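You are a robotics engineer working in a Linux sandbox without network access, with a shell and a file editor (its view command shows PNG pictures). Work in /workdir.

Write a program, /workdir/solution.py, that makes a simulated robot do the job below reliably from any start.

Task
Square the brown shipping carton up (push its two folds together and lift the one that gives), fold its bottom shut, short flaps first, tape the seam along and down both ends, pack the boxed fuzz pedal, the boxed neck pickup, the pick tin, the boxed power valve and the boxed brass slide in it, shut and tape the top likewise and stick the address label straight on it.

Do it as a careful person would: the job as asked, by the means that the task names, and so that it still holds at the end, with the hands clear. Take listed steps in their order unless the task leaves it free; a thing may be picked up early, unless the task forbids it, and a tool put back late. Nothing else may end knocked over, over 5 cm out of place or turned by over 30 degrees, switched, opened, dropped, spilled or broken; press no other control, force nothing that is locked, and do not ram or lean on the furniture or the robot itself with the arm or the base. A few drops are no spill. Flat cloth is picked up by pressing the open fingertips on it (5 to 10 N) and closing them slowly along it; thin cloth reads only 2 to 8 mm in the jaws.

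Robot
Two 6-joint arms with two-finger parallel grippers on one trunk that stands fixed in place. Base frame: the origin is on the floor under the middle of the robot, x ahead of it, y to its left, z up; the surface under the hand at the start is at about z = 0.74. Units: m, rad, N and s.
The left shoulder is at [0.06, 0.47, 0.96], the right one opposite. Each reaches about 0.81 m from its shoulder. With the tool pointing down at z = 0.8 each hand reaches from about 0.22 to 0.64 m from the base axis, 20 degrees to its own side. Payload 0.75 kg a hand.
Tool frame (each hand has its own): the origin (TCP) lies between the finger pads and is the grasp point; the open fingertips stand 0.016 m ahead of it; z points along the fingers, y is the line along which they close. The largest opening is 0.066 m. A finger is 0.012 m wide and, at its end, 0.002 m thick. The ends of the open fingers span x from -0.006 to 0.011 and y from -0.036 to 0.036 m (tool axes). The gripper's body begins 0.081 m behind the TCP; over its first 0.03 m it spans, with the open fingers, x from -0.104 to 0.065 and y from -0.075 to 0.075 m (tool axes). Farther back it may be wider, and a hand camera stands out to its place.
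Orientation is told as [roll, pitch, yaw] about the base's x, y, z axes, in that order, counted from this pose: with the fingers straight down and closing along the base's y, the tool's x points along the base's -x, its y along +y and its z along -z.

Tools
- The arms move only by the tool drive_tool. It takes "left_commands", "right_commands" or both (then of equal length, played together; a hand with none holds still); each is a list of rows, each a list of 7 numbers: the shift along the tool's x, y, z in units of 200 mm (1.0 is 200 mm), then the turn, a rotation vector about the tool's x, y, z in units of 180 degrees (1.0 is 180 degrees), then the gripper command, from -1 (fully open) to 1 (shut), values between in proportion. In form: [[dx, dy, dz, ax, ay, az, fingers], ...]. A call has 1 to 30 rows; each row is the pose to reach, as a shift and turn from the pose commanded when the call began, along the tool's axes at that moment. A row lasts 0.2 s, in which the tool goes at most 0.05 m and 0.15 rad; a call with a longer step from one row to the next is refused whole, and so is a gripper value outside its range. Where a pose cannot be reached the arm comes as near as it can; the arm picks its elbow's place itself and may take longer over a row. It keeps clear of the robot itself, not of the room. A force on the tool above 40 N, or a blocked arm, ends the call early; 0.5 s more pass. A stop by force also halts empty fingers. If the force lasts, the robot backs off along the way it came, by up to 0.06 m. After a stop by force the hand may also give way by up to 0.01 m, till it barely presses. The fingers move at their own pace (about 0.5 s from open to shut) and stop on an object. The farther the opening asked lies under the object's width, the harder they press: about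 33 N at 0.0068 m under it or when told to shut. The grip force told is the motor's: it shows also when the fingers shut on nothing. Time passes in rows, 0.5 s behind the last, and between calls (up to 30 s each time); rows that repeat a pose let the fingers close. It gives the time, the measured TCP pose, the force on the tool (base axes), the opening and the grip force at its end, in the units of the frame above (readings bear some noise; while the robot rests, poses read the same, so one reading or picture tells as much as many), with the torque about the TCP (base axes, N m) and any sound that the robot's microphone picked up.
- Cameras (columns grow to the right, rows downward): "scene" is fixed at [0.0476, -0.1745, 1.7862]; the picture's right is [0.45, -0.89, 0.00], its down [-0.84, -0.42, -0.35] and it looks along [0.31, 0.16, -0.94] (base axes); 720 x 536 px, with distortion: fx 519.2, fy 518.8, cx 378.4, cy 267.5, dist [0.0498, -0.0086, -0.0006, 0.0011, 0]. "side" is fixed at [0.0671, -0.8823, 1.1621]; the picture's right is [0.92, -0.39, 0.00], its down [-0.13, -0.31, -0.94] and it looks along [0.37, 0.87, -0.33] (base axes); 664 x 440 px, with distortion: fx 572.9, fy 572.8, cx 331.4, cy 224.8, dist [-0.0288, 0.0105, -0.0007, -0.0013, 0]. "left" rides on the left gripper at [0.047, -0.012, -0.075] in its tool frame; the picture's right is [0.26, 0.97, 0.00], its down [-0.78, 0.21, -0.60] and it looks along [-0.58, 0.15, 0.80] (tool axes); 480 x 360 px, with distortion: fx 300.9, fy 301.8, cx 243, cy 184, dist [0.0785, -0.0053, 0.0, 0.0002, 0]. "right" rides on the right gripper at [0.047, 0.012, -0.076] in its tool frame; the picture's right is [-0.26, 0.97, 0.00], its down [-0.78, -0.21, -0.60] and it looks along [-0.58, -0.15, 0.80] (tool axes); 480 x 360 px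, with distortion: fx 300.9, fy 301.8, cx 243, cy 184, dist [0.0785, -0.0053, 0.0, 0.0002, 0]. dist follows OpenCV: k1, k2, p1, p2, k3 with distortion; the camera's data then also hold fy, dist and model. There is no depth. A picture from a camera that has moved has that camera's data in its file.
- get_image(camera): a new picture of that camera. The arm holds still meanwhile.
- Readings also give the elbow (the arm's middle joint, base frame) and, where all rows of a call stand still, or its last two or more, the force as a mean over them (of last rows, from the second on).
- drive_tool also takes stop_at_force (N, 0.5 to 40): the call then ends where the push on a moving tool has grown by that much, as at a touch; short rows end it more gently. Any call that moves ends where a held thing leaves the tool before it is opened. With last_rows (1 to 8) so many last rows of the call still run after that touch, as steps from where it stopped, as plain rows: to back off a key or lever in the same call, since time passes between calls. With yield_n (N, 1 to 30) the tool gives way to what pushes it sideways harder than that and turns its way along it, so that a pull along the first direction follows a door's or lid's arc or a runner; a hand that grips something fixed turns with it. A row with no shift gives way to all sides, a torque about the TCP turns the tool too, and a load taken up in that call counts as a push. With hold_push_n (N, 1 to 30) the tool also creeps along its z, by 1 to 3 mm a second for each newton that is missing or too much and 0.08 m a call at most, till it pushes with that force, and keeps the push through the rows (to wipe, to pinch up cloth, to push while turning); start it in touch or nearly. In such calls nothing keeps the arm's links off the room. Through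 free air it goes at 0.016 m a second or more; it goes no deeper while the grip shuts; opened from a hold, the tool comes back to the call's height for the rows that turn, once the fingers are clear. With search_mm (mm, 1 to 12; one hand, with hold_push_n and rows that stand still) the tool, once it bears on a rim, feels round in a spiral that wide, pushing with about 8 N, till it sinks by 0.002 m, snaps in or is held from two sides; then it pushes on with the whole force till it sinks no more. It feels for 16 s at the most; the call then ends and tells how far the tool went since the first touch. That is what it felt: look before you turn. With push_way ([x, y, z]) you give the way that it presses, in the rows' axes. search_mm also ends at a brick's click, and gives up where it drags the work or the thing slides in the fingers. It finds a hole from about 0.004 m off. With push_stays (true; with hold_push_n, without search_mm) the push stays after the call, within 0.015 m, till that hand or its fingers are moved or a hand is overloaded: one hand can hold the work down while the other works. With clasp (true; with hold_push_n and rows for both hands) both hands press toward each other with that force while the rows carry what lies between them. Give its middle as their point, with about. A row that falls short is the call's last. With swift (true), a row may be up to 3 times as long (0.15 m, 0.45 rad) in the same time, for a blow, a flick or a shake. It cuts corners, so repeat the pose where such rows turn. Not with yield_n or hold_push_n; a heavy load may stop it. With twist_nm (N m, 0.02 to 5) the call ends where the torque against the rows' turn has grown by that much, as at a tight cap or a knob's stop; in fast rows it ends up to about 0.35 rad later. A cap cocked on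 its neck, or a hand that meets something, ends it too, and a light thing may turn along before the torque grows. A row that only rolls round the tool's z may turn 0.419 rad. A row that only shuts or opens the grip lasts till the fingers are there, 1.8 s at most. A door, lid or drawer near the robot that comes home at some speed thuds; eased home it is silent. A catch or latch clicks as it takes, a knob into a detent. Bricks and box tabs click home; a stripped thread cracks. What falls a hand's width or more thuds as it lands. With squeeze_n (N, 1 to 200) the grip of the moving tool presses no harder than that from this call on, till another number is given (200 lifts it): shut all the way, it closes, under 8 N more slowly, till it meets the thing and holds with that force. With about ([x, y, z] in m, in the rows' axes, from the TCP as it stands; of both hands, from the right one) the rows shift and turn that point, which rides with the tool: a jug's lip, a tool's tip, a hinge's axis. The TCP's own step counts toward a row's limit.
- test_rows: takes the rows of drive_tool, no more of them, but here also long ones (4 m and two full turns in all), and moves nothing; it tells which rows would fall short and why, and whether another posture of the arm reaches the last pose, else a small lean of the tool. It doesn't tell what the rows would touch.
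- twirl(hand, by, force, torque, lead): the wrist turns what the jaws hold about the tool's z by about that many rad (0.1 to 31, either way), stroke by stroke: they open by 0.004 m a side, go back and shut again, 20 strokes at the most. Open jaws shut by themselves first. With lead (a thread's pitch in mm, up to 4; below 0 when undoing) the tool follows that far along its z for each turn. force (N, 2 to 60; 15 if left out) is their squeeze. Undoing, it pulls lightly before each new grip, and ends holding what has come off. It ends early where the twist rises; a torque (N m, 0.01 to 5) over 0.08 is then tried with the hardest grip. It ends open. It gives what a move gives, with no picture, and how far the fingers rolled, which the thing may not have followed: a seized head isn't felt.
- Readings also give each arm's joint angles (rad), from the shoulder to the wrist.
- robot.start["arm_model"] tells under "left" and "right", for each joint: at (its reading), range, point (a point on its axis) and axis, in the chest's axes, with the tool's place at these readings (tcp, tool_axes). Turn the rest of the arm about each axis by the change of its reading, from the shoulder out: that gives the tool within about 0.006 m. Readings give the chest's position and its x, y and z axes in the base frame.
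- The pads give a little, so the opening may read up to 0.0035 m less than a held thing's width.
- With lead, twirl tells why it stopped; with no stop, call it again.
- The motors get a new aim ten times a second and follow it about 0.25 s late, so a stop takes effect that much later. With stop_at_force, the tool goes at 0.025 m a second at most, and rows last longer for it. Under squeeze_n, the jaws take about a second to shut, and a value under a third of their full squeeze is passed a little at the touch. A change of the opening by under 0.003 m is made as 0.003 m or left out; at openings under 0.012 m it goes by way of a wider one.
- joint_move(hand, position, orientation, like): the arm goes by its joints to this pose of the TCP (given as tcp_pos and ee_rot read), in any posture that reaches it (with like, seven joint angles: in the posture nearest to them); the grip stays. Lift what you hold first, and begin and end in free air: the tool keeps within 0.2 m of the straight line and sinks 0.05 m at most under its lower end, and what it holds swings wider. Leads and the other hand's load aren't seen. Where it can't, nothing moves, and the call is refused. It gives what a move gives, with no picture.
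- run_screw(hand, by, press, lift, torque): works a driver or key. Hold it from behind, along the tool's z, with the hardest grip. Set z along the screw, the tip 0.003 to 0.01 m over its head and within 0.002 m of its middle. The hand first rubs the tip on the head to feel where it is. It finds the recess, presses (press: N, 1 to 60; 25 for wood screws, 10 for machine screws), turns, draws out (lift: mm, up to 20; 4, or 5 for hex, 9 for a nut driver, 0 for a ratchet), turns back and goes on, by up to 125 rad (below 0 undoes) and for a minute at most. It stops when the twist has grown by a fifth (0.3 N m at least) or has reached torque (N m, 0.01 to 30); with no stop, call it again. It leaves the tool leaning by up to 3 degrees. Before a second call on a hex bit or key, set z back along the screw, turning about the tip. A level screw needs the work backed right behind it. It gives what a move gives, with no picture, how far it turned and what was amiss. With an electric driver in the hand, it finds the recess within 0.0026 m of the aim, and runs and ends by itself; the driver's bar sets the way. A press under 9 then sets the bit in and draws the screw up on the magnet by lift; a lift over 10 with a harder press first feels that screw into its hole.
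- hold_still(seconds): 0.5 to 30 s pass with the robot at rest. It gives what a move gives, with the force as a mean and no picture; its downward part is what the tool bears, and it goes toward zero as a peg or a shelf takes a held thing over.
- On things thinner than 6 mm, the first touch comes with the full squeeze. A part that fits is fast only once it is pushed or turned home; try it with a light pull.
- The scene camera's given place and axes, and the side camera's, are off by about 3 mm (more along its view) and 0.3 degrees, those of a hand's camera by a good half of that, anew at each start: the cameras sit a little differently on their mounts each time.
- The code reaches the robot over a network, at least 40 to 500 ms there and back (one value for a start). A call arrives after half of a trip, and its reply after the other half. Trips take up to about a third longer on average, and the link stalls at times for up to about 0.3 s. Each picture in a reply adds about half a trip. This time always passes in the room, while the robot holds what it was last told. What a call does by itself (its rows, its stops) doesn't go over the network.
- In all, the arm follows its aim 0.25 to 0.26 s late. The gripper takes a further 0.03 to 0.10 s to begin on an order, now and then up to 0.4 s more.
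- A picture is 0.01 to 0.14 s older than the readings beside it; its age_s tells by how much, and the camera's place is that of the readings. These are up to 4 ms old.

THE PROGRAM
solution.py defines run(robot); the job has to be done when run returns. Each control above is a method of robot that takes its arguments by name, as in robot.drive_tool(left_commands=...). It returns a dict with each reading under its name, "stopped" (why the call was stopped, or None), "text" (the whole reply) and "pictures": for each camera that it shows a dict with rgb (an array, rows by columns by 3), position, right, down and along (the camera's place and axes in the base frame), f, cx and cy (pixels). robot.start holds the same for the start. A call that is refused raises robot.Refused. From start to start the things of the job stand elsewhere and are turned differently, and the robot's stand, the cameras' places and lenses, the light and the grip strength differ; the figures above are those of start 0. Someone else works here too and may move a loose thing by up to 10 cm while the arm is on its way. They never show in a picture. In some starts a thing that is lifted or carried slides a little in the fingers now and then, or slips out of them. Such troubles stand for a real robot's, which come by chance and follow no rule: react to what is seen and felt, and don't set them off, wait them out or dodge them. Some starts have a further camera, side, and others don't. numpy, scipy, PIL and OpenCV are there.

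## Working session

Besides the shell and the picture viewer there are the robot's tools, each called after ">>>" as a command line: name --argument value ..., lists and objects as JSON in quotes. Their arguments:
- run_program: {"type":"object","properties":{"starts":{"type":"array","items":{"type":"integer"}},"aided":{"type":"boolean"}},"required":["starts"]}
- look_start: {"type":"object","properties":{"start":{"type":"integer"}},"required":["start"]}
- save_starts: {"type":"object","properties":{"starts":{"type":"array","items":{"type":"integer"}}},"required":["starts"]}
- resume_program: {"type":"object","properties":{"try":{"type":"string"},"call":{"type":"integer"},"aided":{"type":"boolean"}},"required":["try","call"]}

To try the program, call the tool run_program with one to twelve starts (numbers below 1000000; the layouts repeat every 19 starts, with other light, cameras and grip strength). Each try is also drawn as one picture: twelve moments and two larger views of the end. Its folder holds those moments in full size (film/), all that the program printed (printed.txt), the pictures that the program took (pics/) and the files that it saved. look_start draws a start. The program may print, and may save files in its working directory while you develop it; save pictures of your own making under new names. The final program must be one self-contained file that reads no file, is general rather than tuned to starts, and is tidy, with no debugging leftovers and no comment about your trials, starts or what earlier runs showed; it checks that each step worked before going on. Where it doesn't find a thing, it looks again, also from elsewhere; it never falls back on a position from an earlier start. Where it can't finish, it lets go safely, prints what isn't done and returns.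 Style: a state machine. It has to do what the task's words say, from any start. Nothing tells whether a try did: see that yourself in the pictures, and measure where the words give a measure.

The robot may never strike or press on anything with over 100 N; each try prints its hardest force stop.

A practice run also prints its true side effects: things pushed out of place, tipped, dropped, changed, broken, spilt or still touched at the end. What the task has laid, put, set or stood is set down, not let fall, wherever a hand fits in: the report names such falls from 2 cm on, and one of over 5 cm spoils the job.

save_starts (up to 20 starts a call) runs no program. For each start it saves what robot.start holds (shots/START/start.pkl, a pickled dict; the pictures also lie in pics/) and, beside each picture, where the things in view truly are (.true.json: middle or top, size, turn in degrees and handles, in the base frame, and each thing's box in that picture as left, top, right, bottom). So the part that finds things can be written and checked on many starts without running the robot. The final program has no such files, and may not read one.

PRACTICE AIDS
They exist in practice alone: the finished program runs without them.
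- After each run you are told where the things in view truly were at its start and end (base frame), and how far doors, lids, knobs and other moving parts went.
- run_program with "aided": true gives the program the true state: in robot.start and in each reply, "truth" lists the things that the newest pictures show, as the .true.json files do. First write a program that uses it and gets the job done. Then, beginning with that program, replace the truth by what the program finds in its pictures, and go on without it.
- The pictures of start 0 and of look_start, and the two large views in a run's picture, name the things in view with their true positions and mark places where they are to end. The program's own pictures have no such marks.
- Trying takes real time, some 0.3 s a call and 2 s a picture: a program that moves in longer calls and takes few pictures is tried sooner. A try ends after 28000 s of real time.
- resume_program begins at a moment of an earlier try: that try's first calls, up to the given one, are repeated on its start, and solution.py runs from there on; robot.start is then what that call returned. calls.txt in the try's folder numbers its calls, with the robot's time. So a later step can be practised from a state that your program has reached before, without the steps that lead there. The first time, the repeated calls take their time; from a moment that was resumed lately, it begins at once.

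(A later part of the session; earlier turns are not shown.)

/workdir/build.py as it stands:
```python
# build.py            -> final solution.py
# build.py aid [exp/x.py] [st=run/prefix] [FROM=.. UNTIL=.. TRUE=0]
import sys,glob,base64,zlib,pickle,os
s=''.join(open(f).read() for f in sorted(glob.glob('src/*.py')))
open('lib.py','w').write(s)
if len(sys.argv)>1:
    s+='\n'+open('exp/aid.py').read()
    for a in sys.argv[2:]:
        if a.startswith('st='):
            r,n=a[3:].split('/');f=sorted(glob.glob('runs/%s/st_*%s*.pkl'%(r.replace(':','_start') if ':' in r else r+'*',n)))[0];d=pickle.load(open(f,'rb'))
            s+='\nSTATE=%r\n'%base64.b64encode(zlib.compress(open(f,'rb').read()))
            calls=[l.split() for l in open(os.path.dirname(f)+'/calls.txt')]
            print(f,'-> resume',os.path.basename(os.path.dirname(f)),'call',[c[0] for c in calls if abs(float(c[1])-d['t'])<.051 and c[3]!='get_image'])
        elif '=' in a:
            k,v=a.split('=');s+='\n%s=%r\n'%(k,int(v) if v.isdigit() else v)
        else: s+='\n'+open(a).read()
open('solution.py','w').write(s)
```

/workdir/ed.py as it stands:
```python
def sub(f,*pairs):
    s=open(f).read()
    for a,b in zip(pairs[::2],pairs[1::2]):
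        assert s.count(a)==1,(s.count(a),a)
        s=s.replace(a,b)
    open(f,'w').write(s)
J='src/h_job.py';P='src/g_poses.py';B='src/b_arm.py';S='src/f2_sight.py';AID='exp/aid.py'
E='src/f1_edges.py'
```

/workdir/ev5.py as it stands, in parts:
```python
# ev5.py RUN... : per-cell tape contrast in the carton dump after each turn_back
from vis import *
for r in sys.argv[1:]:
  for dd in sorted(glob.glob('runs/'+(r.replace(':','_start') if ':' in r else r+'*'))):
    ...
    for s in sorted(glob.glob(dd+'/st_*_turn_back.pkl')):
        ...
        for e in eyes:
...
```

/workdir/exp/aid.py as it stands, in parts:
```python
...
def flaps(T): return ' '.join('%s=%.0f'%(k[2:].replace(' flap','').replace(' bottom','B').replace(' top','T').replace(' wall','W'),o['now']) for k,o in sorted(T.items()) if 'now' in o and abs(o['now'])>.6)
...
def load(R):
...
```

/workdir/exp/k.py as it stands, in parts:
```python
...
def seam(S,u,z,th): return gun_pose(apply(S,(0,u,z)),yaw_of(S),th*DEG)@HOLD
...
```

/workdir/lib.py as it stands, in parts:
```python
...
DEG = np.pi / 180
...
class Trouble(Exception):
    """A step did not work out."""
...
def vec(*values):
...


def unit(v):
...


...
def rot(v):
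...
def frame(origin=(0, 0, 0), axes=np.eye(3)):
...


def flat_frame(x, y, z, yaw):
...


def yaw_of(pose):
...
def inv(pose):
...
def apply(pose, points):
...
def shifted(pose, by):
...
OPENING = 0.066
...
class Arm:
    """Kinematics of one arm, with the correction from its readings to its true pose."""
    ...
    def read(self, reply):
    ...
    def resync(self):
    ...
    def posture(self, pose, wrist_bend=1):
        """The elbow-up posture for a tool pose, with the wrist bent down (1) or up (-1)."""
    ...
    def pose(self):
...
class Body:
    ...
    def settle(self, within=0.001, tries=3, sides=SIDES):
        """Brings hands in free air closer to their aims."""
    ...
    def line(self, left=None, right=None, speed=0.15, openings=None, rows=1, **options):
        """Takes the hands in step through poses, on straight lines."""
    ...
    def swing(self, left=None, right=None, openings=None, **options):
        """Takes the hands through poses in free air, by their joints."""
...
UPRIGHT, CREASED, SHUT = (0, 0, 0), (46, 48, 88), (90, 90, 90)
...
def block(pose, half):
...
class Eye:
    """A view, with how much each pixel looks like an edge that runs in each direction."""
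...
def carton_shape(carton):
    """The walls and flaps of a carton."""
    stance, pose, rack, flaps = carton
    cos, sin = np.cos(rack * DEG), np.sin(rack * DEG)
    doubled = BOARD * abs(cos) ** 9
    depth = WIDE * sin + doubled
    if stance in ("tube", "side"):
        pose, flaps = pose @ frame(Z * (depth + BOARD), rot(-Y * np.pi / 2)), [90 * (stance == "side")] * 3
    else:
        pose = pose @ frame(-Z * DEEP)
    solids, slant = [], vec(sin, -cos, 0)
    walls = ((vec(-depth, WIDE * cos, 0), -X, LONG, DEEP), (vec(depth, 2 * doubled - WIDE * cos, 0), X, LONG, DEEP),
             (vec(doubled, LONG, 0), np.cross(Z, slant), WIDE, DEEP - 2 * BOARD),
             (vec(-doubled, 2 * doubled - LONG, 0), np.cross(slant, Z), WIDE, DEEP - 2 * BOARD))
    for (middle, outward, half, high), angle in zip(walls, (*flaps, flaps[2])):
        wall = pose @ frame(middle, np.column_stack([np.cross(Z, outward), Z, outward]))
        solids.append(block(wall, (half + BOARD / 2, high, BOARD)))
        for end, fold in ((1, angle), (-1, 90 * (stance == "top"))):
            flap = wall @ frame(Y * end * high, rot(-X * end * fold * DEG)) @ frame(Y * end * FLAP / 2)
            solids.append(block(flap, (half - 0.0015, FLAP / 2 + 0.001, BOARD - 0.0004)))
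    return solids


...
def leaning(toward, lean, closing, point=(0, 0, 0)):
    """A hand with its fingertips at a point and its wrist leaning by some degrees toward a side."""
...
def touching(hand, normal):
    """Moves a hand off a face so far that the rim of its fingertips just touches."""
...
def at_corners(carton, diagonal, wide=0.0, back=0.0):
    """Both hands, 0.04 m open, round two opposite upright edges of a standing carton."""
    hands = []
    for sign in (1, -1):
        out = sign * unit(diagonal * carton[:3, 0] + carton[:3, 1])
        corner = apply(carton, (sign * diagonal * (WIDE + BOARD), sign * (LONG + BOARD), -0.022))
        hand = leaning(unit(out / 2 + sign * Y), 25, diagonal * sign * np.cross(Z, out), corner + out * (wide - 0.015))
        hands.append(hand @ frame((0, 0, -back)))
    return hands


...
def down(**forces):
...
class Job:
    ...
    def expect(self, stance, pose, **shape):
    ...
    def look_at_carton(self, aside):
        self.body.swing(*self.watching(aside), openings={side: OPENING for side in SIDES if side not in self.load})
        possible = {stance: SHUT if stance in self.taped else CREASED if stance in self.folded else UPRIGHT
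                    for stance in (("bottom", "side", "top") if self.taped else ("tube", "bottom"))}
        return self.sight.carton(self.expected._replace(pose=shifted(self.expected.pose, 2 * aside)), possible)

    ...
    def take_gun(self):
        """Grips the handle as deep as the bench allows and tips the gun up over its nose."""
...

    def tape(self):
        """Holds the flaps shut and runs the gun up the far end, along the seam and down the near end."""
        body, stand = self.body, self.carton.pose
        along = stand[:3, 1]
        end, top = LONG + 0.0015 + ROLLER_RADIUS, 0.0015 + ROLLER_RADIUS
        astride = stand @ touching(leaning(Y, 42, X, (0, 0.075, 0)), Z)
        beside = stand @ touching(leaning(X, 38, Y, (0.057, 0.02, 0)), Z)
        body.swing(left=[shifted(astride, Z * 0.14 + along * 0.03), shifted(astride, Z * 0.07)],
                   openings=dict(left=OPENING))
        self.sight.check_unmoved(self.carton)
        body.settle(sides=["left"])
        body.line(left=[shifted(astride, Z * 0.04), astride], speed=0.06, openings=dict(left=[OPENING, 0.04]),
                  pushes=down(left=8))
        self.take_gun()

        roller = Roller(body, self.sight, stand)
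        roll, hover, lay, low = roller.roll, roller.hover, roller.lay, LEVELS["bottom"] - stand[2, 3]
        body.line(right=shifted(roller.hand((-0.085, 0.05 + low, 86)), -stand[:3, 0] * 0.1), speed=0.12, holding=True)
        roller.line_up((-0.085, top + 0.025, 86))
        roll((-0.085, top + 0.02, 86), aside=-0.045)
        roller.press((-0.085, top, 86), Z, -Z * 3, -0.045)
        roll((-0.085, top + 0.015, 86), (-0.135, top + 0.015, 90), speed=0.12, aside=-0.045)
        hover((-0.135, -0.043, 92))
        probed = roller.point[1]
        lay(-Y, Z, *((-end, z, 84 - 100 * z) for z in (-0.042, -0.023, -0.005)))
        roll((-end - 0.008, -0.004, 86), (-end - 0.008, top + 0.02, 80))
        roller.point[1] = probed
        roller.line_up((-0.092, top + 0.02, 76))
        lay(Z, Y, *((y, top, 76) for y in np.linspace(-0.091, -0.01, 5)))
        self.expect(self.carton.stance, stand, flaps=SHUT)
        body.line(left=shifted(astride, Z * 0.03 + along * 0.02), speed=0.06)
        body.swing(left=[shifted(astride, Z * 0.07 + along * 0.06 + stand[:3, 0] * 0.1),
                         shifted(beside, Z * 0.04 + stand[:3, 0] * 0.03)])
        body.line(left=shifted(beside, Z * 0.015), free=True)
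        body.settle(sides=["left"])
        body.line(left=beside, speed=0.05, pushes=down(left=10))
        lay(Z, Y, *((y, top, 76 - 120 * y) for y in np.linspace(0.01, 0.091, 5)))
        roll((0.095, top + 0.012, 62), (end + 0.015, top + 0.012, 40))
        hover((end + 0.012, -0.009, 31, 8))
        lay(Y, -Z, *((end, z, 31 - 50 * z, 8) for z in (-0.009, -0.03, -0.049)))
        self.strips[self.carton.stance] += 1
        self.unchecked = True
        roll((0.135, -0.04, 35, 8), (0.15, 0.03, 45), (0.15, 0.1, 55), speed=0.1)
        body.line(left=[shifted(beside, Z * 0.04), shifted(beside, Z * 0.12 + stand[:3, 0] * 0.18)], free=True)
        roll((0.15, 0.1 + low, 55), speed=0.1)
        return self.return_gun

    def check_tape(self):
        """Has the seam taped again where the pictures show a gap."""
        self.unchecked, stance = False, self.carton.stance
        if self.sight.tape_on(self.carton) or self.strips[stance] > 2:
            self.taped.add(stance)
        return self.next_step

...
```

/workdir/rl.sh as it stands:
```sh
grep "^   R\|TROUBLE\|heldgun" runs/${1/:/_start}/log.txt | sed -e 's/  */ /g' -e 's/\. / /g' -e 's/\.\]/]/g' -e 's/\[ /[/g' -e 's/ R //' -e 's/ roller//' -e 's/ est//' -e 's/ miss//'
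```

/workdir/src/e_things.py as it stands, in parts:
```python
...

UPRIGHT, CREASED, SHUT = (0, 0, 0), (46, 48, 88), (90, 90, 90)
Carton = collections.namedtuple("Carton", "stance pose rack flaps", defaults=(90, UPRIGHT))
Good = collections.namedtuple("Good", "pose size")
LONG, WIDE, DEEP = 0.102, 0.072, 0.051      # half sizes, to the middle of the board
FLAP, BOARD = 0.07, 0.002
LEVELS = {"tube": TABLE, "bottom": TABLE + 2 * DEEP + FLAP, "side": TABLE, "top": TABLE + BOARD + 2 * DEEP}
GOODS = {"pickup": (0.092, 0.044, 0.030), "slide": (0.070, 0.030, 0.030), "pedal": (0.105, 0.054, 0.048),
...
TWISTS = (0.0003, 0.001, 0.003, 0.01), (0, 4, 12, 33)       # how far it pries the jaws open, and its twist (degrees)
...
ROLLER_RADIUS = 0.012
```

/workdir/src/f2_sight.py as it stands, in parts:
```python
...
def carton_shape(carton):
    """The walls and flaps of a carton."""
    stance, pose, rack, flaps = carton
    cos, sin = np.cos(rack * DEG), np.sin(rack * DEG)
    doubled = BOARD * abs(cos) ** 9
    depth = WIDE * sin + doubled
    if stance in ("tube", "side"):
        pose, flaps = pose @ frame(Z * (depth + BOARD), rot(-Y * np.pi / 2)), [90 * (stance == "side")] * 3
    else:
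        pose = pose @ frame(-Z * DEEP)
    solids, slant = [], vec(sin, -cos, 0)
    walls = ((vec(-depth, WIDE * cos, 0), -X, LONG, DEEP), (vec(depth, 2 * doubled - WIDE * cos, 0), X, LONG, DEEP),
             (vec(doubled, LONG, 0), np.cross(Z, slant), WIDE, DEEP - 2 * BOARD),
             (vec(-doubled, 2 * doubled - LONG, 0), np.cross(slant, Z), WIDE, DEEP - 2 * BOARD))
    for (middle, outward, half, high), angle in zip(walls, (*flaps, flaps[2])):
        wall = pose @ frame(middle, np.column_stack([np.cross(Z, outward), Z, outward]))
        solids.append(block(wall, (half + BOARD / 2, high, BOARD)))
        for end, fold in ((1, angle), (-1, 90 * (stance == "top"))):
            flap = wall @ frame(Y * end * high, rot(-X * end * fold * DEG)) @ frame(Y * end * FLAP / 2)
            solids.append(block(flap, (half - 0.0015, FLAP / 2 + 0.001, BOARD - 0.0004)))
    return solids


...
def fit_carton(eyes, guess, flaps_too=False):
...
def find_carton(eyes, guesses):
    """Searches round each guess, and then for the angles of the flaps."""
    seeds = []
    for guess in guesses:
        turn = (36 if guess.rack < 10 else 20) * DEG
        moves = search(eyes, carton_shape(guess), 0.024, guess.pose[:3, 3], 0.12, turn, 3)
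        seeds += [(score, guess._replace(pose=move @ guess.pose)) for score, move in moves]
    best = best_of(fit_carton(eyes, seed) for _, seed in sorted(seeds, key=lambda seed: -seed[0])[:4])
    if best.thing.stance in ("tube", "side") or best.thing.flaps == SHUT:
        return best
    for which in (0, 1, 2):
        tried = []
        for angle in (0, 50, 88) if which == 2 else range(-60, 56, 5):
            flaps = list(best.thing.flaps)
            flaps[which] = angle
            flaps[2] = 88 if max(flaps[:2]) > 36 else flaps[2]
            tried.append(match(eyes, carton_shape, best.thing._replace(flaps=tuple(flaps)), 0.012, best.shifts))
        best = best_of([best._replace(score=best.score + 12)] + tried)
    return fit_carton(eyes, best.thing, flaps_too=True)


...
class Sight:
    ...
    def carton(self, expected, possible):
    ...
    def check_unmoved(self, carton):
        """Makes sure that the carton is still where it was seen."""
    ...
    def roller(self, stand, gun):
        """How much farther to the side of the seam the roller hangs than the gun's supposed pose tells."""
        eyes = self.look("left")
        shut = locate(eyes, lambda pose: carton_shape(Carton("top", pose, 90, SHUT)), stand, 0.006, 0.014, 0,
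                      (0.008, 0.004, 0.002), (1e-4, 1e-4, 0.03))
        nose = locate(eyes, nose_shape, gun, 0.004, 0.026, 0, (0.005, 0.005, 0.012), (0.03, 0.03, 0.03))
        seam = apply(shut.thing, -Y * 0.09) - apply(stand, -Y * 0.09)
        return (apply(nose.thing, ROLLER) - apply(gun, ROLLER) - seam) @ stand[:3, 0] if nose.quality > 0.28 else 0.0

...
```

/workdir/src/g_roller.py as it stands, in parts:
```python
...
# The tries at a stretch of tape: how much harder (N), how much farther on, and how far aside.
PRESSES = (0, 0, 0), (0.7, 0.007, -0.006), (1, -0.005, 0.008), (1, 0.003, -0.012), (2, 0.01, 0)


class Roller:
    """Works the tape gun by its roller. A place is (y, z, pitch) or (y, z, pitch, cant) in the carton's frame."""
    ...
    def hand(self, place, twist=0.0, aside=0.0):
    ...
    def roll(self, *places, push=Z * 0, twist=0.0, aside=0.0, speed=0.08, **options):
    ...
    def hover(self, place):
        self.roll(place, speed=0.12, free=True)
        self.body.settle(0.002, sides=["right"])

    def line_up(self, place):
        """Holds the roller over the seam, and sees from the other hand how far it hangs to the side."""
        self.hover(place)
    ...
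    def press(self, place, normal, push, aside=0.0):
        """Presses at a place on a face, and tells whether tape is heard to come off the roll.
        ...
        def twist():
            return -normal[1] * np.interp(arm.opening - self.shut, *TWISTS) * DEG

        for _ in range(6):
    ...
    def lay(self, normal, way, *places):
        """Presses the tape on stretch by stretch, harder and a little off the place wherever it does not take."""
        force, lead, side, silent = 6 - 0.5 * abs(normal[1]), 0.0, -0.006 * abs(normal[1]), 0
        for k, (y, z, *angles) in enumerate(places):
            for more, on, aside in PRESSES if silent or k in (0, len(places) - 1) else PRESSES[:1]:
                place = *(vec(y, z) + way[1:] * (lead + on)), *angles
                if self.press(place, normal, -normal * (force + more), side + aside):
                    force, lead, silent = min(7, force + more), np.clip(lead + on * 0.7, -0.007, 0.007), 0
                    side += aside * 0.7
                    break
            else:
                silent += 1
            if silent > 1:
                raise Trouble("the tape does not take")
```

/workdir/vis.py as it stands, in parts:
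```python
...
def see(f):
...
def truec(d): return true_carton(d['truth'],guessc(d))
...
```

```bash
cd /workdir && cat runs/110_start56/log.txt | sed -e 's/  */ /g' -e 's/0\.\([0-9]\)/.\1/g' | cut -c1-170 | tail -24; ls runs/110_start56/pics | grep side.png | paste -sd' '
```

```text
 1 366.3 tip_over:1457 | l[.538 .267 1.121] e[-1 -1 -1] F[ 0 -1 3] g.0660 | r[ .507 -.112 1.111] e[ 1 1 -2] F[-6 -2 0] g.0660 
 2 368.3 tip_over:1457 | l[.406 .252 1.062] e[ 1 -1 1] F[ 0 -1 1] g.0660 | r[ .443 -.136 1.061] e[2 1 0] F[-3 -1 0] g.0660 
 3 369.7 tip_over:1459 | l[.409 .208 .962] e[0 1 1] F[0 1 2] g.0660 | r[ .436 -.091 .961] e[-1 1 0] F[-2 -1 1] g.0660 
 #5 backB=90 backW=93 frontB=90 leftB=90 leftW=87 rightB=90 rightW=87 | [.319, .048, .861] -85.0 90
 *check_unmoved None q .41 .41
 7 372.3 tip_over:1461 | l[.411 .184 .863] e[ 0 -1 2] F[-4 2 1] g.0660 | r[ .436 -.067 .861] e[1 2 0] F[-4 -2 1] g.0660 
 #9 backW=93 leftB=90 leftW=87 rightB=90 rightW=87 | [.319, .048, .861] -85.0 90
 10 373.2 tip_over:1462 | l[.413 .184 .861] e[ 1 -1 0] F[-3 0 3] g.0660 | r[ .436 -.068 .86 ] e[ 0 1 -1] F[ 5 2 -3] g.0660 
 11 374.0 tip_over:1462 | l[.412 .185 .861] e[0 0 0] F[ 2 0 -2] g.0660 | r[ .434 -.069 .86 ] e[-1 0 -1] F[ 5 2 -4] g.0660 
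 12 374.7 tip_over:1462 | r[ .435 -.069 .861] e[-1 0 0] F[ 0 1 -3] g.0660 
 13 376.1 tip_over:1463 | l[.413 .164 .86 ] e[ 0 1 -1] F[-6 5 3] g.0660 | r[ .434 -.045 .862] e[0 2 1] F[-4 -6 2] g.0660 
 #15 backB=90 backW=93 leftB=90 leftW=87 rightB=90 rightW=87 | [.319, .048, .861] -83.0 90
 16 377.4 tip_over:1464 | l[.414 .163 .86 ] e[ 0 0 -1] F[-6 8 3] g.0660 | r[ .436 -.045 .862] e[3 2 1] F[ -3 -10 2] g.0660 
 #18 backB=90 backW=93 leftB=90 leftW=87 rightB=90 rightW=87 | [.32, .047, .862] -83.0 90
 19 378.7 tip_over:1466 | l[.413 .162 .86 ] e[ 0 -1 -1] F[0 7 2] g.0660 | r[ .434 -.046 .862] e[4 1 1] F[ 8 -4 -4] g.0660 
 #21 backB=90 backW=93 leftB=90 leftW=87 rightB=90 rightW=87 | [.319, .046, .861] -83.0 90
 22 382.1 tip_over:1467 | l[.38 .158 .867] e[ 1 -1 -1] F[1 6 2] g.0660 | r[ .379 -.051 .872] e[2 2 4] F[ 2 -7 1] g.0660 
 #24 backB=90 backW=93 frontB=90 leftB=90 leftW=87 rightW=87 | [.389, .053, .759] -89.0 2
 25 383.4 tip_over:1468 | l[.38 .157 .853] e[ 0 -1 2] F[-4 8 5] g.0657 | r[ .381 -.052 .854] e[4 1 3] F[ -1 -10 4] g.0657 
 #27 backB=90 backW=93 leftB=90 leftW=87 rightW=87 | [.39, .055, .743] -88.0 1
 28 384.8 tip_over:1469 | l[.381 .179 .851] e[ 1 0 -2] F[ 2 -2 -4] g.0660 | r[ .379 -.073 .854] e[2 0 1] F[ 3 2 -4] g.0660 
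 #30 backB=90 backW=93 leftB=90 leftW=87 rightW=87 | [.386, .056, .742] -9.0 0
 31 386.9 tip_over:1470 | l[.38 .247 1.033] e[ 0 -1 0] F[ 0 0 -3] g.0660 | r[ .376 -.144 1.034] e[-1 -1 1] F[ 0 1 -3] g.0660 
 #33 backW=93 leftB=90 leftW=87 rightW=87 | [.386, .056, .742] -9.0 0
284_side.png 288_side.png 294_side.png 297_side.png 300_side.png 303_side.png 306_side.png 309_side.png 312_side.png
```

```bash
cd /workdir && export OMP_NUM_THREADS=1 && python3 - <<'E'
from ed import *
R='src/g_roller.py';S2='src/f2_sight.py';TH='src/e_things.py'
sub(R,'''            return -normal[1] * np.interp(arm.opening - self.shut, *TWISTS) * DEG
''','''            return (normal[2] - normal[1]) * np.interp(arm.opening - self.shut, *TWISTS) * DEG
''','''        self.body.settle(0.002, sides=["right"])

''','''        self.body.settle(0.002, sides=["right"])
        self.shut = min(self.shut, self.arm.opening)

''','''            for more, on, aside in PRESSES if silent or k in (0, len(places) - 1) else PRESSES[:1]:
''','''            insist = silent or k == 0 or k == len(places) - 1 and way[2] < 0
            for more, on, aside in PRESSES if insist else PRESSES[:1]:
''','''                raise Trouble("the tape does not take")
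''','''                raise Trouble("the tape does not take")

    def tear_off(self):
        """Lifts the gun off the carton till the tape parts, wherever the roller has got to."""
        self.arm.resync()
        along = apply(inv(self.stand) @ self.arm.pose, self.arm.point)[1]
        away = shifted(self.arm.aim, self.stand[:3, 1] * np.sign(along) * 0.02 + Z * 0.01)
        with contextlib.suppress(Trouble):
            self.body.line(right=[away, shifted(away, Z * 0.13)], speed=0.1)
''')
sub(TH,'''UPRIGHT, CREASED, SHUT = (0, 0, 0), (46, 48, 88), (90, 90, 90)
''','''UPRIGHT, CREASED, HELD_SHUT, TAPED = (0, 0, 0), (46, 48, 88), (90, 90, 88), (90, 90, 90)
''','''FLAP, BOARD = 0.07, 0.002
''','''FLAP, BOARD, TAPE = 0.07, 0.002, 0.048
''')
sub(S2,'''    """The walls and flaps of a carton."""''','''    """The walls and flaps of a carton, and the tape on its seam."""''',
'''    solids, slant = [], vec(sin, -cos, 0)
''','''    solids, slant = [], vec(sin, -cos, 0)
    if flaps == TAPED:
        solids.append(block(pose @ frame(Z * (DEEP - 0.012)), (TAPE / 2, LONG + BOARD + 0.001, BOARD + 0.0125)))
''','best.thing.flaps == SHUT','best.thing.flaps == TAPED','Carton("top", pose, 90, SHUT)','Carton("top", pose, 90, HELD_SHUT)')
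sub(J,'''SHUT if stance in self.taped else CREASED''','''TAPED if self.strips[stance] else CREASED''')
s=open(J).read()
a=s.index('    def tape(self):');b=s.index('    def check_tape(self):')
s=s[:a]+'''    def tape(self):
        """Holds the flaps shut and runs the gun up the far end, along the seam and down the near end."""
        body, (stance, stand, *_) = self.body, self.carton
        astride = stand @ touching(leaning(Y, 42, X, (0, 0.075, 0)), Z)
        beside = stand @ touching(leaning(X, 38, Y, (0.057, 0.02, 0)), Z)
        body.swing(left=[shifted(astride, Z * 0.14 + stand[:3, 1] * 0.03), shifted(astride, Z * 0.07)],
                   openings=dict(left=OPENING))
        self.sight.check_unmoved(self.carton)
        body.settle(sides=["left"])
        body.line(left=[shifted(astride, Z * 0.04), astride], speed=0.06, openings=dict(left=[OPENING, 0.04]),
                  pushes=down(left=8))
        self.take_gun()
        roller, high = Roller(body, self.sight, stand), LEVELS["bottom"] - stand[2, 3]
        try:
            roller.approach(high)
            roller.far_half()
            self.expect(stance, stand, flaps=TAPED)
            self.make_way(astride, beside)
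            roller.near_half()
        except Trouble:
            roller.tear_off()
            raise
        self.strips[stance] += 1
        self.unchecked = True
        body.line(left=[shifted(beside, Z * 0.04), shifted(beside, Z * 0.12 + stand[:3, 0] * 0.18)], free=True)
        roller.roll((0.15, 0.1 + high, 55), speed=0.1)
        return self.return_gun

    def make_way(self, astride, beside):
        """Takes the left hand off the seam, and holds the carton down beside it."""
        body, (across, along, _) = self.body, self.carton.pose[:3, :3].T
        body.line(left=shifted(astride, Z * 0.03 + along * 0.02), speed=0.06)
        body.swing(left=[shifted(astride, Z * 0.07 + along * 0.06 + across * 0.1),
                         shifted(beside, Z * 0.04 + across * 0.03)])
        body.line(left=shifted(beside, Z * 0.015), free=True)
        body.settle(sides=["left"])
        body.line(left=beside, speed=0.05, pushes=down(left=10))

'''+s[b:]
open(J,'w').write(s)
sub(R,'''PRESSES = (0, 0, 0), (0.7, 0.007, -0.006), (1, -0.005, 0.008), (1, 0.003, -0.012), (2, 0.01, 0)
''','''PRESSES = (0, 0, 0), (0.7, 0.007, -0.006), (1, -0.005, 0.008), (1, 0.003, -0.012), (2, 0.01, 0)
# Where the roller's middle is when it touches an end of the carton, or its top.
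AT_END, ON_TOP = LONG + 0.0015 + ROLLER_RADIUS, 0.0015 + ROLLER_RADIUS
''','''    def tear_off(self):''','''    def approach(self, high):
        """Comes in from the side, and feels for the top beside the seam."""
        beside = shifted(self.hand((-0.085, 0.05 + high, 86)), -self.stand[:3, 0] * 0.1)
        self.body.line(right=beside, speed=0.12, holding=True)
        self.line_up((-0.085, ON_TOP + 0.025, 86))
        self.roll((-0.085, ON_TOP + 0.02, 86), aside=-0.045)
        self.press((-0.085, ON_TOP, 86), Z, -Z * 3, -0.045)
        self.roll((-0.085, ON_TOP + 0.015, 86), (-0.135, ON_TOP + 0.015, 90), speed=0.12, aside=-0.045)

    def far_half(self):
        self.hover((-0.135, -0.043, 92))
        untwisted = self.point[1]
        self.lay(-Y, Z, *((-AT_END, z, 84 - 100 * z) for z in (-0.042, -0.023, -0.005)))
        self.roll((-AT_END - 0.008, -0.004, 86), (-AT_END - 0.008, ON_TOP + 0.02, 80))
        self.point[1] = untwisted
        self.line_up((-0.086, ON_TOP + 0.02, 76))
        self.lay(Z, Y, *((y, ON_TOP, 76) for y in np.linspace(-0.084, -0.004, 5)))

    def near_half(self):
        """Lays the rest of the tape, and draws the gun away till the blade has cut it."""
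        self.lay(Z, Y, *((y, ON_TOP, 76 - 120 * y) for y in np.linspace(0.016, 0.095, 5)))
        self.roll((0.097, ON_TOP + 0.012, 62), (AT_END + 0.015, ON_TOP + 0.012, 40))
        self.hover((AT_END + 0.012, -0.006, 31, 8))
        self.lay(Y, -Z, *((AT_END, z, 31 - 50 * z, 8) for z in (-0.006, -0.028, -0.049)))
        self.roll((0.135, -0.04, 35, 8), (0.15, 0.03, 45), (0.15, 0.1, 55), speed=0.1)

    def tear_off(self):''')
E
grep -n "SHUT" src/* exp/aid.py dry.py ev*.py tp2.py | grep -v HELD_SHUT; python3 build.py; cat > ev9.py <<'E'
# taped cartons: quality with tape model
from vis import *
for f in sorted(glob.glob('runs/107*/see_*_carton.pkl')):
    d=see(f);g=Carton(*d['guess'][0]);d['guess']=d['guess'][0]
    if min(g.flaps[:2])<89 and not ('start61/see_08' in f or 'start61/see_09' in f) : continue
    g=g._replace(flaps=TAPED);eyes=[Eye(v) for v in d['views']];r=find_carton(eyes,[g]);r0=fit_carton(eyes,r.thing._replace(flaps=HELD_SHUT));r1=find_carton(eyes,[g._replace(flaps=CREASED)]);c=truec(d)
    e=lambda r:np.r_[(r.thing.pose-c.pose)[:2,3]*1e3,(yaw_of(r.thing.pose)-yaw_of(c.pose))/DEG].round().astype(int)
    print(f[9:26],g.stance[0],'taped %.2f %3.0f'%(r.quality,r.score),e(r),'bare %.2f %3.0f'%(r0.quality,r0.score),e(r0),'creased %.2f %3.0f'%(r1.quality,r1.score))
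E
timeout 560 python3 ev9.py | awk 'NR%2'
```

```text
ev4.py:26:    c=truec(d);g=guessc(d);S=Sight(FB(d));P={'tube':UPRIGHT,'bottom':UPRIGHT} if c.stance=='tube' or c.stance=='bottom' and c.flaps[0]<80 else {'bottom':SHUT,'side':UPRIGHT,'top':UPRIGHT}
ev4.py:27:    if os.environ.get('WRONG'): g=Carton({'tube':'bottom','bottom':'side','side':'top','top':'side'}[c.stance],g.pose);g=g._replace(pose=flat_frame(*g.pose[:2,3],LEVELS[g.stance],0));P[c.stance]=SHUT if c.flaps[0]>80 else CREASED if min(c.flaps)>36 else UPRIGHT
start54/see_03338 b taped 0.61 274 [ 0  0 -1] bare 0.48 189 [ 0  0 -1] creased 0.45 182
start54/see_08122 t taped 0.61 241 [ 0 -1  0] bare 0.47 162 [-1 -1  0] creased 0.48 183
start54/see_08533 t taped 0.62 247 [-1 -1 -1] bare 0.47 161 [-2 -1 -1] creased 0.48 187
start54/see_09246 t taped 0.58 223 [-1 -1 -1] bare 0.54 200 [-1 -1 -1] creased 0.48 180
start55/see_05353 b taped 0.57 240 [2 0 0] bare 0.46 169 [2 0 0] creased 0.42 159
start55/see_10522 t taped 0.57 210 [2 0 1] bare 0.44 138 [2 0 1] creased 0.43 158
start55/see_10981 t taped 0.60 199 [ 3 -1  0] bare 0.49 148 [2 0 0] creased 0.50 168
start56/see_03386 b taped 0.61 248 [-5  5  0] bare 0.48 167 [-5  5  0] creased 0.52 202
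start56/see_08093 t taped 0.63 235 [-6  5  1] bare 0.49 162 [-7  5  1] creased 0.51 197
start56/see_08525 t taped 0.62 235 [-7  5  0] bare 0.49 161 [-7  5  0] creased 0.50 194
start56/see_09221 t taped 0.58 213 [-7  4  0] bare 0.54 198 [-8  5  0] creased 0.50 190
start57/see_03883 b taped 0.59 275 [ 4  0 -1] bare 0.48 195 [ 4  0 -1] creased 0.44 185
start57/see_09308 t taped 0.62 256 [ 4  2 -1] bare 0.49 183 [ 4  2 -1] creased 0.47 197
start57/see_09802 t taped 0.61 211 [ 5  2 -1] bare 0.51 155 [ 5  2 -1] creased 0.54 189
start58/see_04353 b taped 0.55 219 [2 2 0] bare 0.43 139 [2 2 0] creased 0.43 150
start58/see_10349 t taped 0.59 222 [2 2 0] bare 0.45 142 [2 2 0] creased 0.43 136
start58/see_10888 t taped 0.60 227 [2 3 0] bare 0.46 150 [1 3 0] creased 0.46 165
start58/see_11792 t taped 0.55 198 [2 2 1] bare 0.52 188 [2 2 0] creased 0.43 145
start59/see_03608 b taped 0.58 240 [6 1 0] bare 0.51 196 [6 1 0] creased 0.47 181
start59/see_05199 b taped 0.57 227 [6 2 0] bare 0.45 154 [6 2 0] creased 0.47 175
start59/see_05430 b taped 0.58 233 [6 2 0] bare 0.46 159 [6 2 0] creased 0.50 200
start60/see_04372 b taped 0.60 241 [-1 -1 -1] bare 0.47 161 [-1 -1 -1] creased 0.51 203
start60/see_09305 t taped 0.61 233 [-1 -2  0] bare 0.48 158 [-2 -2  0] creased 0.46 166
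start60/see_09757 t taped 0.61 231 [-1 -2  0] bare 0.47 155 [-2 -2  0] creased 0.46 155
start60/see_10495 t taped 0.57 208 [-2 -2 -1] bare 0.53 195 [-2 -2 -1] creased 0.46 166
start61/see_03703 b taped 0.57 246 [-3  1 -1] bare 0.46 171 [-3  1 -1] creased 0.42 163
start61/see_08496 t taped 0.58 215 [-4  1  0] bare 0.44 134 [-4  1  0] creased 0.44 165
start61/see_08990 t taped 0.60 204 [-4  0 -1] bare 0.49 149 [-5  1 -1] creased 0.50 166
```

```bash
cd /workdir && export OMP_NUM_THREADS=1 && python3 - <<'E'
from ed import *
S2='src/f2_sight.py'
sub(S2,'''rot(-Y * np.pi / 2)), [90 * (stance == "side")] * 3''','''rot(-Y * np.pi / 2)), TAPED if stance == "side" else UPRIGHT''','LONG + BOARD + 0.001, BOARD + 0.0125','LONG + BOARD + 0.0003, BOARD + 0.0123')
E
python3 build.py; sed -i 's/SHUT/TAPED/g' ev4.py; cat > t5.py <<'E'
from lib import *
import pickle
st=pickle.load(open('shots/2/start.pkl','rb'));L,R=Arm(st,'left'),Arm(st,'right')
def ok(stand,dg,flip):
    r=''
    for k,arm in enumerate((L,R)):
        try:
            for back in (.07,0):
                h=at_corners(stand,dg,.025,back)[k];q=arm.posture(h@frame(axes=rot(Z*np.pi*flip)))
            r+='.'
        except OutOfReach: r+='LR'[k]
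    return r
for z in (.912,.845):
  for x,y in ((.38,0),(.45,-.02),(.30,0),(.48,.05),(.38,-.11),(.38,.12),(.48,-.1)):
    print(z,x,y,' '.join('%d:%s/%s'%(yaw,ok(flat_frame(x,y,z,yaw*DEG),1,0),ok(flat_frame(x,y,z,yaw*DEG),-1,0)) for yaw in (-60,-30,0,30,65,80,90,100,120)))
h=at_corners(flat_frame(.45,-.02,.912,85*DEG),1,.025,.07)[0];print(L.posture(h),L.limits)
E
python3 t5.py; python3 ev5.py 107:56
```

```text
0.912 0.38 0 -60:L./.. -30:../.. 0:../.. 30:../.. 65:../.R 80:../.R 90:L./.R 100:../.R 120:../.R
0.912 0.45 -0.02 -60:L./.. -30:L./.. 0:../.. 30:../.R 65:../.R 80:../.R 90:L./.R 100:.R/.R 120:.R/.R
0.912 0.3 0 -60:../.. -30:../.. 0:../.. 30:../.. 65:../.. 80:L./.. 90:../.. 100:../.. 120:../..
0.912 0.48 0.05 -60:L./.. -30:L./.. 0:../.. 30:../.R 65:../.R 80:.R/.R 90:.R/.R 100:LR/.R 120:.R/.R
0.912 0.38 -0.11 -60:L./.. -30:L./.. 0:../.. 30:../.. 65:../.. 80:L./.. 90:../.. 100:../L. 120:../L.
0.912 0.38 0.12 -60:../.. -30:../.. 0:../.. 30:../.R 65:../.R 80:../.R 90:../.R 100:LR/.R 120:.R/.R
0.912 0.48 -0.1 -60:L./.. -30:L./.. 0:L./.. 30:../.R 65:../.R 80:../.R 90:L./LR 100:.R/LR 120:.R/LR
0.845 0.38 0 -60:L./.. -30:../.. 0:../.. 30:../.. 65:../.R 80:../.R 90:L./.R 100:../.R 120:../.R
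0.845 0.45 -0.02 -60:L./.. -30:L./.. 0:../.. 30:../.R 65:../.R 80:../.R 90:../.R 100:../.R 120:.R/.R
0.845 0.3 0 -60:../.. -30:../.. 0:../.. 30:../.. 65:../.. 80:L./.. 90:../.. 100:../.. 120:../..
0.845 0.48 0.05 -60:L./.. -30:L./.. 0:../.. 30:../.R 65:../.R 80:../.R 90:.R/.R 100:.R/.R 120:.R/.R
0.845 0.38 -0.11 -60:L./.. -30:L./.. 0:../.. 30:../.. 65:../.. 80:L./.. 90:../.. 100:../.. 120:../L.
0.845 0.38 0.12 -60:../.. -30:../.. 0:../.. 30:../.R 65:../.R 80:../.R 90:../.R 100:.R/.R 120:.R/.R
0.845 0.48 -0.1 -60:L./.. -30:L./.. 0:L./.. 30:../.. 65:../.R 80:../.R 90:L./.R 100:../LR 120:.R/LR
[0.82806059 0.13743835 1.77290035 0.27703355 0.86407693 2.91620242] [[-3.05433  3.05433]
 [-1.81514  1.22173]
 [ 0.03491  3.10669]
 [-3.05433  3.05433]
 [-1.8326   2.19911]
 [-3.05433  3.05433]]
107_start56/see_035 [77 81 84 72 72 71 69 67 66 60 57 53 54 77 80 75]
107_start56/see_083 [74 74 75 73 72 69 64 65 61 58 56 52 52 76 76 73]
```

```bash
cd /workdir && export OMP_NUM_THREADS=1 && python3 - <<'E'
from ed import *
sub(P,'''    hands = []
    for sign in (1, -1):
        out = sign * unit(diagonal * carton[:3, 0] + carton[:3, 1])
''','''    hands, facing = [], rot(Z * np.clip(yaw_of(carton), -20 * DEG, 68 * DEG))      # as far as the wrists can follow
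    for sign in (1, -1):
        out = sign * facing @ unit((diagonal, 1, 0))
''')
E
python3 build.py; python3 t5.py | head -7;  python3 build.py aid && SRC=0 timeout 550 python3 dry.py 2 5 17 2>&1 | grep -v "stow\|label\|hands"; python3 build.py aid st=107:59/02070_tape VERB=roller UNTIL="lay_down recover"
```

```text
0.912 0.38 0 -60:L./.. -30:../.. 0:../.. 30:../.. 65:../.R 80:../.R 90:../.R 100:../.R 120:../.R
0.912 0.45 -0.02 -60:L./.. -30:L./.. 0:../.. 30:../.R 65:../.R 80:../.R 90:../.R 100:../.R 120:.R/.R
0.912 0.3 0 -60:../.. -30:../.. 0:../.. 30:../.. 65:../.. 80:../.. 90:../.. 100:L./.. 120:L./..
0.912 0.48 0.05 -60:L./.. -30:L./.. 0:../.. 30:../.R 65:../.R 80:../.R 90:.R/.R 100:.R/.R 120:.R/.R
0.912 0.38 -0.11 -60:L./.. -30:L./.. 0:../.. 30:../.. 65:../.. 80:../.. 90:../.. 100:../.. 120:L./L.
0.912 0.38 0.12 -60:../.. -30:../.. 0:../.. 30:../.R 65:../.R 80:../.R 90:../.R 100:.R/.R 120:.R/.R
0.912 0.48 -0.1 -60:L./.. -30:L./.. 0:L./.. 30:../.R 65:../.R 80:../.R 90:../LR 100:../LR 120:.R/LR
start 2 [0.38  0.222] dry ok: 771 s, 392 calls
    set_upright l-cam-slide 6@1508
start 5 [0.33  0.372] dry ok: 764 s, 388 calls
    stand_up r-cam-gun 2@1503
    set_upright r-rail-gun 4@1503
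start 17 [0.43  0.422] dry ok: 778 s, 389 calls
    set_upright r-rail-gun 4@1503
runs/107_start59/st_02070_tape.pkl -> resume 107_start59 call ['138']
```

>>> resume_program --try "107_start59" --call 138 --aided true

```text
start 59: the program ran to its end; ended at 359 s after 135 calls; force stops 0; side effects: none; picture: runs/111_start59/film.png
truly, at the start (base frame, m): brown shipping carton middle [0.337, -0.022, 0.742], turned -77.0 degrees; boxed fuzz pedal middle [0.465, 0.257, 0.768], turned -88.0 degrees; brown shipping carton inside top [0.294, -0.033, 0.813], turned -77.0 degrees; boxed neck pickup middle [0.382, 0.262, 0.759], turned -93.0 degrees; pick tin middle [0.3, 0.272, 0.754], turned -85.0 degrees; boxed power valve middle [0.445, 0.159, 0.762], turned 1.0 degrees; boxed brass slide middle [0.315, 0.17, 0.759], turned -4.0 degrees; address label middle [0.312, -0.5, 0.815], turned -90.0 degrees; order tray middle [0.38, 0.222, 0.746], turned -90.0 degrees; brown shipping carton back wall middle [0.369, -0.158, 0.751], turned to 178.0 degrees (shut 90.0, open 0.0); brown shipping carton left top flap middle [0.41, 0.026, 0.748], turned to 0.0 degrees (shut 90.0, open 0.0); brown shipping carton left wall middle [0.33, 0.007, 0.748], turned to 2.0 degrees (shut 90.0, open 0.0); brown shipping carton back bottom flap middle [0.285, -0.178, 0.751], turned to 0.0 degrees (shut 90.0, open 0.0); brown shipping carton front bottom flap middle [0.253, -0.042, 0.742], turned to 0.0 degrees (shut 90.0, open 0.0); brown shipping carton left bottom flap middle [0.25, -0.012, 0.748], turned to 0.0 degrees (shut 90.0, open 0.0); brown shipping carton back top flap middle [0.453, -0.138, 0.751], turned to 0.0 degrees (shut 90.0, open 0.0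)
truly, at the end (base frame, m): brown shipping carton middle [0.306, -0.037, 0.861], turned -85.0 degrees; boxed fuzz pedal middle [0.465, 0.257, 0.768], turned -88.0 degrees; brown shipping carton inside top [0.378, -0.03, 0.906], turned -85.0 degrees; boxed neck pickup middle [0.382, 0.262, 0.759], turned -93.0 degrees; pick tin middle [0.3, 0.272, 0.754], turned -85.0 degrees; boxed power valve middle [0.445, 0.159, 0.762], turned 1.0 degrees; boxed brass slide middle [0.315, 0.17, 0.759], turned -4.0 degrees; address label middle [0.312, -0.5, 0.815], turned -90.0 degrees; brown shipping carton left bottom flap middle [0.37, 0.032, 0.908], turned to 89.9 degrees (shut 90.0, open 0.0); brown shipping carton right bottom flap middle [0.386, -0.099, 0.908], turned to 89.9 degrees (shut 90.0, open 0.0); brown shipping carton left wall middle [0.369, 0.068, 0.861], turned to 87.3 degrees (shut 90.0, open 0.0); brown shipping carton right wall middle [0.388, -0.135, 0.861], turned to 87.3 degrees (shut 90.0, open 0.0); brown shipping carton front bottom flap middle [0.342, -0.033, 0.912], turned to 90.3 degrees (shut 90.0, open 0.0); brown shipping carton back bottom flap middle [0.414, -0.033, 0.912], turned to 90.3 degrees (shut 90.0, open 0.0); red tape gun middle [0.409, -0.341, 0.769], turned -2.0 degrees; brown shipping carton left top flap middle [0.369, 0.068, 0.779], turned to -0.0 degrees (shut 90.0, open 0.0)
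truly, parts that move: brown shipping carton back wall turns from 90 (shut) to 0 (open) degrees: 178 at the start, 92.7 to 178 on the way, 92.7 at the end; brown shipping carton left top flap turns from 90 (shut) to 0 (open) degrees: 0 at the start, 0 to 0 on the way, -0 at the end; brown shipping carton left wall turns from 90 (shut) to 0 (open) degrees: 2 at the start, 2 to 87.3 on the way, 87.3 at the end; brown shipping carton back bottom flap turns from 90 (shut) to 0 (open) degrees: 0 at the start, 0 to 90.3 on the way, 90.3 at the end; brown shipping carton front bottom flap turns from 90 (shut) to 0 (open) degrees: 0 at the start, 0 to 90.3 on the way, 90.3 at the end; brown shipping carton left bottom flap turns from 90 (shut) to 0 (open) degrees: 0 at the start, 0 to 90 on the way, 89.9 at the end; brown shipping carton back top flap turns from 90 (shut) to 0 (open) degrees: 0 at the start, -0.3 to 0.3 on the way, 0.3 at the end; brown shipping carton right bottom flap turns from 90 (shut) to 0 (open) degrees: 88.7 at the start, 88.7 to 90 on the way, 89.9 at the end
```

```bash
cd /workdir && export OMP_NUM_THREADS=1 && bash rl.sh 111:59 | tail -n +5; FULL=1 bash sm.sh 111; python3 ev5.py 111
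```

```text
[-135 -43] f0.0 [-1 0 -6] a0 [0 0] [4 -127 -40] p93 g21.9 
[-115 -42] f5.5 [-1 0 -6] a-6 [12 -0] [5 -113 -44] p86 g22.8 
[-115 -42] f5.5 [-1 1 -6] a-6 [11 -1] [4 -113 -45] p86 g23.5 
[-115 -42] f5.5 [-0 2 -6] a-6 [10 -1] [3 -113 -46] p87 g24.3 rip
[-115 -23] f5.5 [-1 1 -6] a-6 [9 -2] [3 -113 -28] p85 g25.2 rip
[-115 -5] f5.5 [-1 -1 -6] a-6 [7 -3] [-0 -112 -10] p85 g25.8 rip
[-124 34] f0.0 [-1 0 -6] a0 [-1 -1] [7 -121 27] p80 g21.8 
[-86 34] f0.0 [-1 0 -6] a0 [-1 -0] [11 -86 28] p75 g21.8 
[-84 14] f6.0 [-1 0 -18] a0 [-2 7] [1 -83 15] p75 g21.8 rip
[-64 14] f6.0 [6 -2 -18] a0 [-4 -0] [-5 -64 15] p76 g21.8 rip
[-44 14] f6.0 [6 -2 -18] a0 [-3 0] [-4 -45 15] p75 g21.8 rip
[-24 14] f6.0 [6 -2 -18] a0 [-3 0] [-3 -25 15] p75 g21.8 rip
[-4 14] f6.0 [6 -2 -18] a0 [-4 0] [-5 -4 15] p75 g21.8 rip
[16 14] f6.0 [6 -2 -18] a0 [-2 0] [-4 17 14] p74 g21.8 rip
[36 14] f6.0 [7 -2 -18] a0 [-2 -0] [-5 35 14] p71 g21.8 rip
[56 14] f6.0 [7 -2 -18] a0 [-2 -0] [-6 54 14] p68 g21.8 rip
[75 14] f6.0 [6 -2 -18] a0 [-4 0] [-3 73 15] p66 g21.8 rip
[95 14] f6.0 [7 -2 -18] a0 [-3 -0] [-5 93 15] p64 g21.8 rip
[130 26] f0.0 [7 -2 -18] a0 [-1 2] [-4 132 28] p39 g21.8 
[128 -6] f0.0 [7 -2 -18] a0 [-2 4] [4 128 -1] p30 g21.8 
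[115 -6] f5.5 [7 -2 -18] a-6 [-15 4] [5 123 -25] p39 g23.8 rip
[115 -28] f5.5 [10 0 -18] a-6 [-14 7] [6 121 -39] p38 g25.7 rip
[115 -49] f5.5 [11 1 -18] a-6 [-9 6] [7 120 -54] p36 g27.0 
[115 -49] f5.5 [11 1 -18] a-6 [-9 5] [8 116 -51] p34 g28.1 
[115 -49] f5.5 [10 0 -18] a-6 [-5 3] [11 112 -45] p32 g28.4 
[115 -49] f5.5 [8 -1 -18] a-6 [-3 2] [9 109 -43] p31 g28.4 
[115 -56] f6.2 [6 -3 -18] a-12 [-3 5] [5 107 -48] p31 g28.4 
[115 -44] f6.5 [3 -4 -18] a2 [-0 1] [17 107 -41] p31 g28.4 
[115 -52] f6.5 [3 -4 -18] a-18 [-6 4] [-3 102 -45] p31 g28.6 
[115 -52] f6.5 [-1 -7 -18] a-18 [-0 2] [-2 101 -46] p31 g28.6 
[115 -59] f7.5 [-1 -7 -18] a-6 [-0 5] [11 101 -49] p30 g28.6 
[150 100] f0.0 [-1 -7 -18] a0 [-2 -2] [3 197 71] p72 g26.9 snap
[150 100] f0.0 [-1 -7 -18] a0 [-1 -1] [3 197 73] p72 g26.9 
## runs/111_start59
 tape@207: *gun [.408 -.344 .769] -2 q .54 .56: *roller 6 q .29 .50: *roller 11 q .30 .48 return_gun@311: bottom [.403 -.031] 74 r87 [90 90 90] q .60 turn_back@336: bottom [.382 -.033] 5 r88 [90 90 90] q .57 check_tape@358: *tape_on True q
111_start59/see_035 [73 71 71 66 66 65 62 58 56 52 51 56 62 76 74 73]
```

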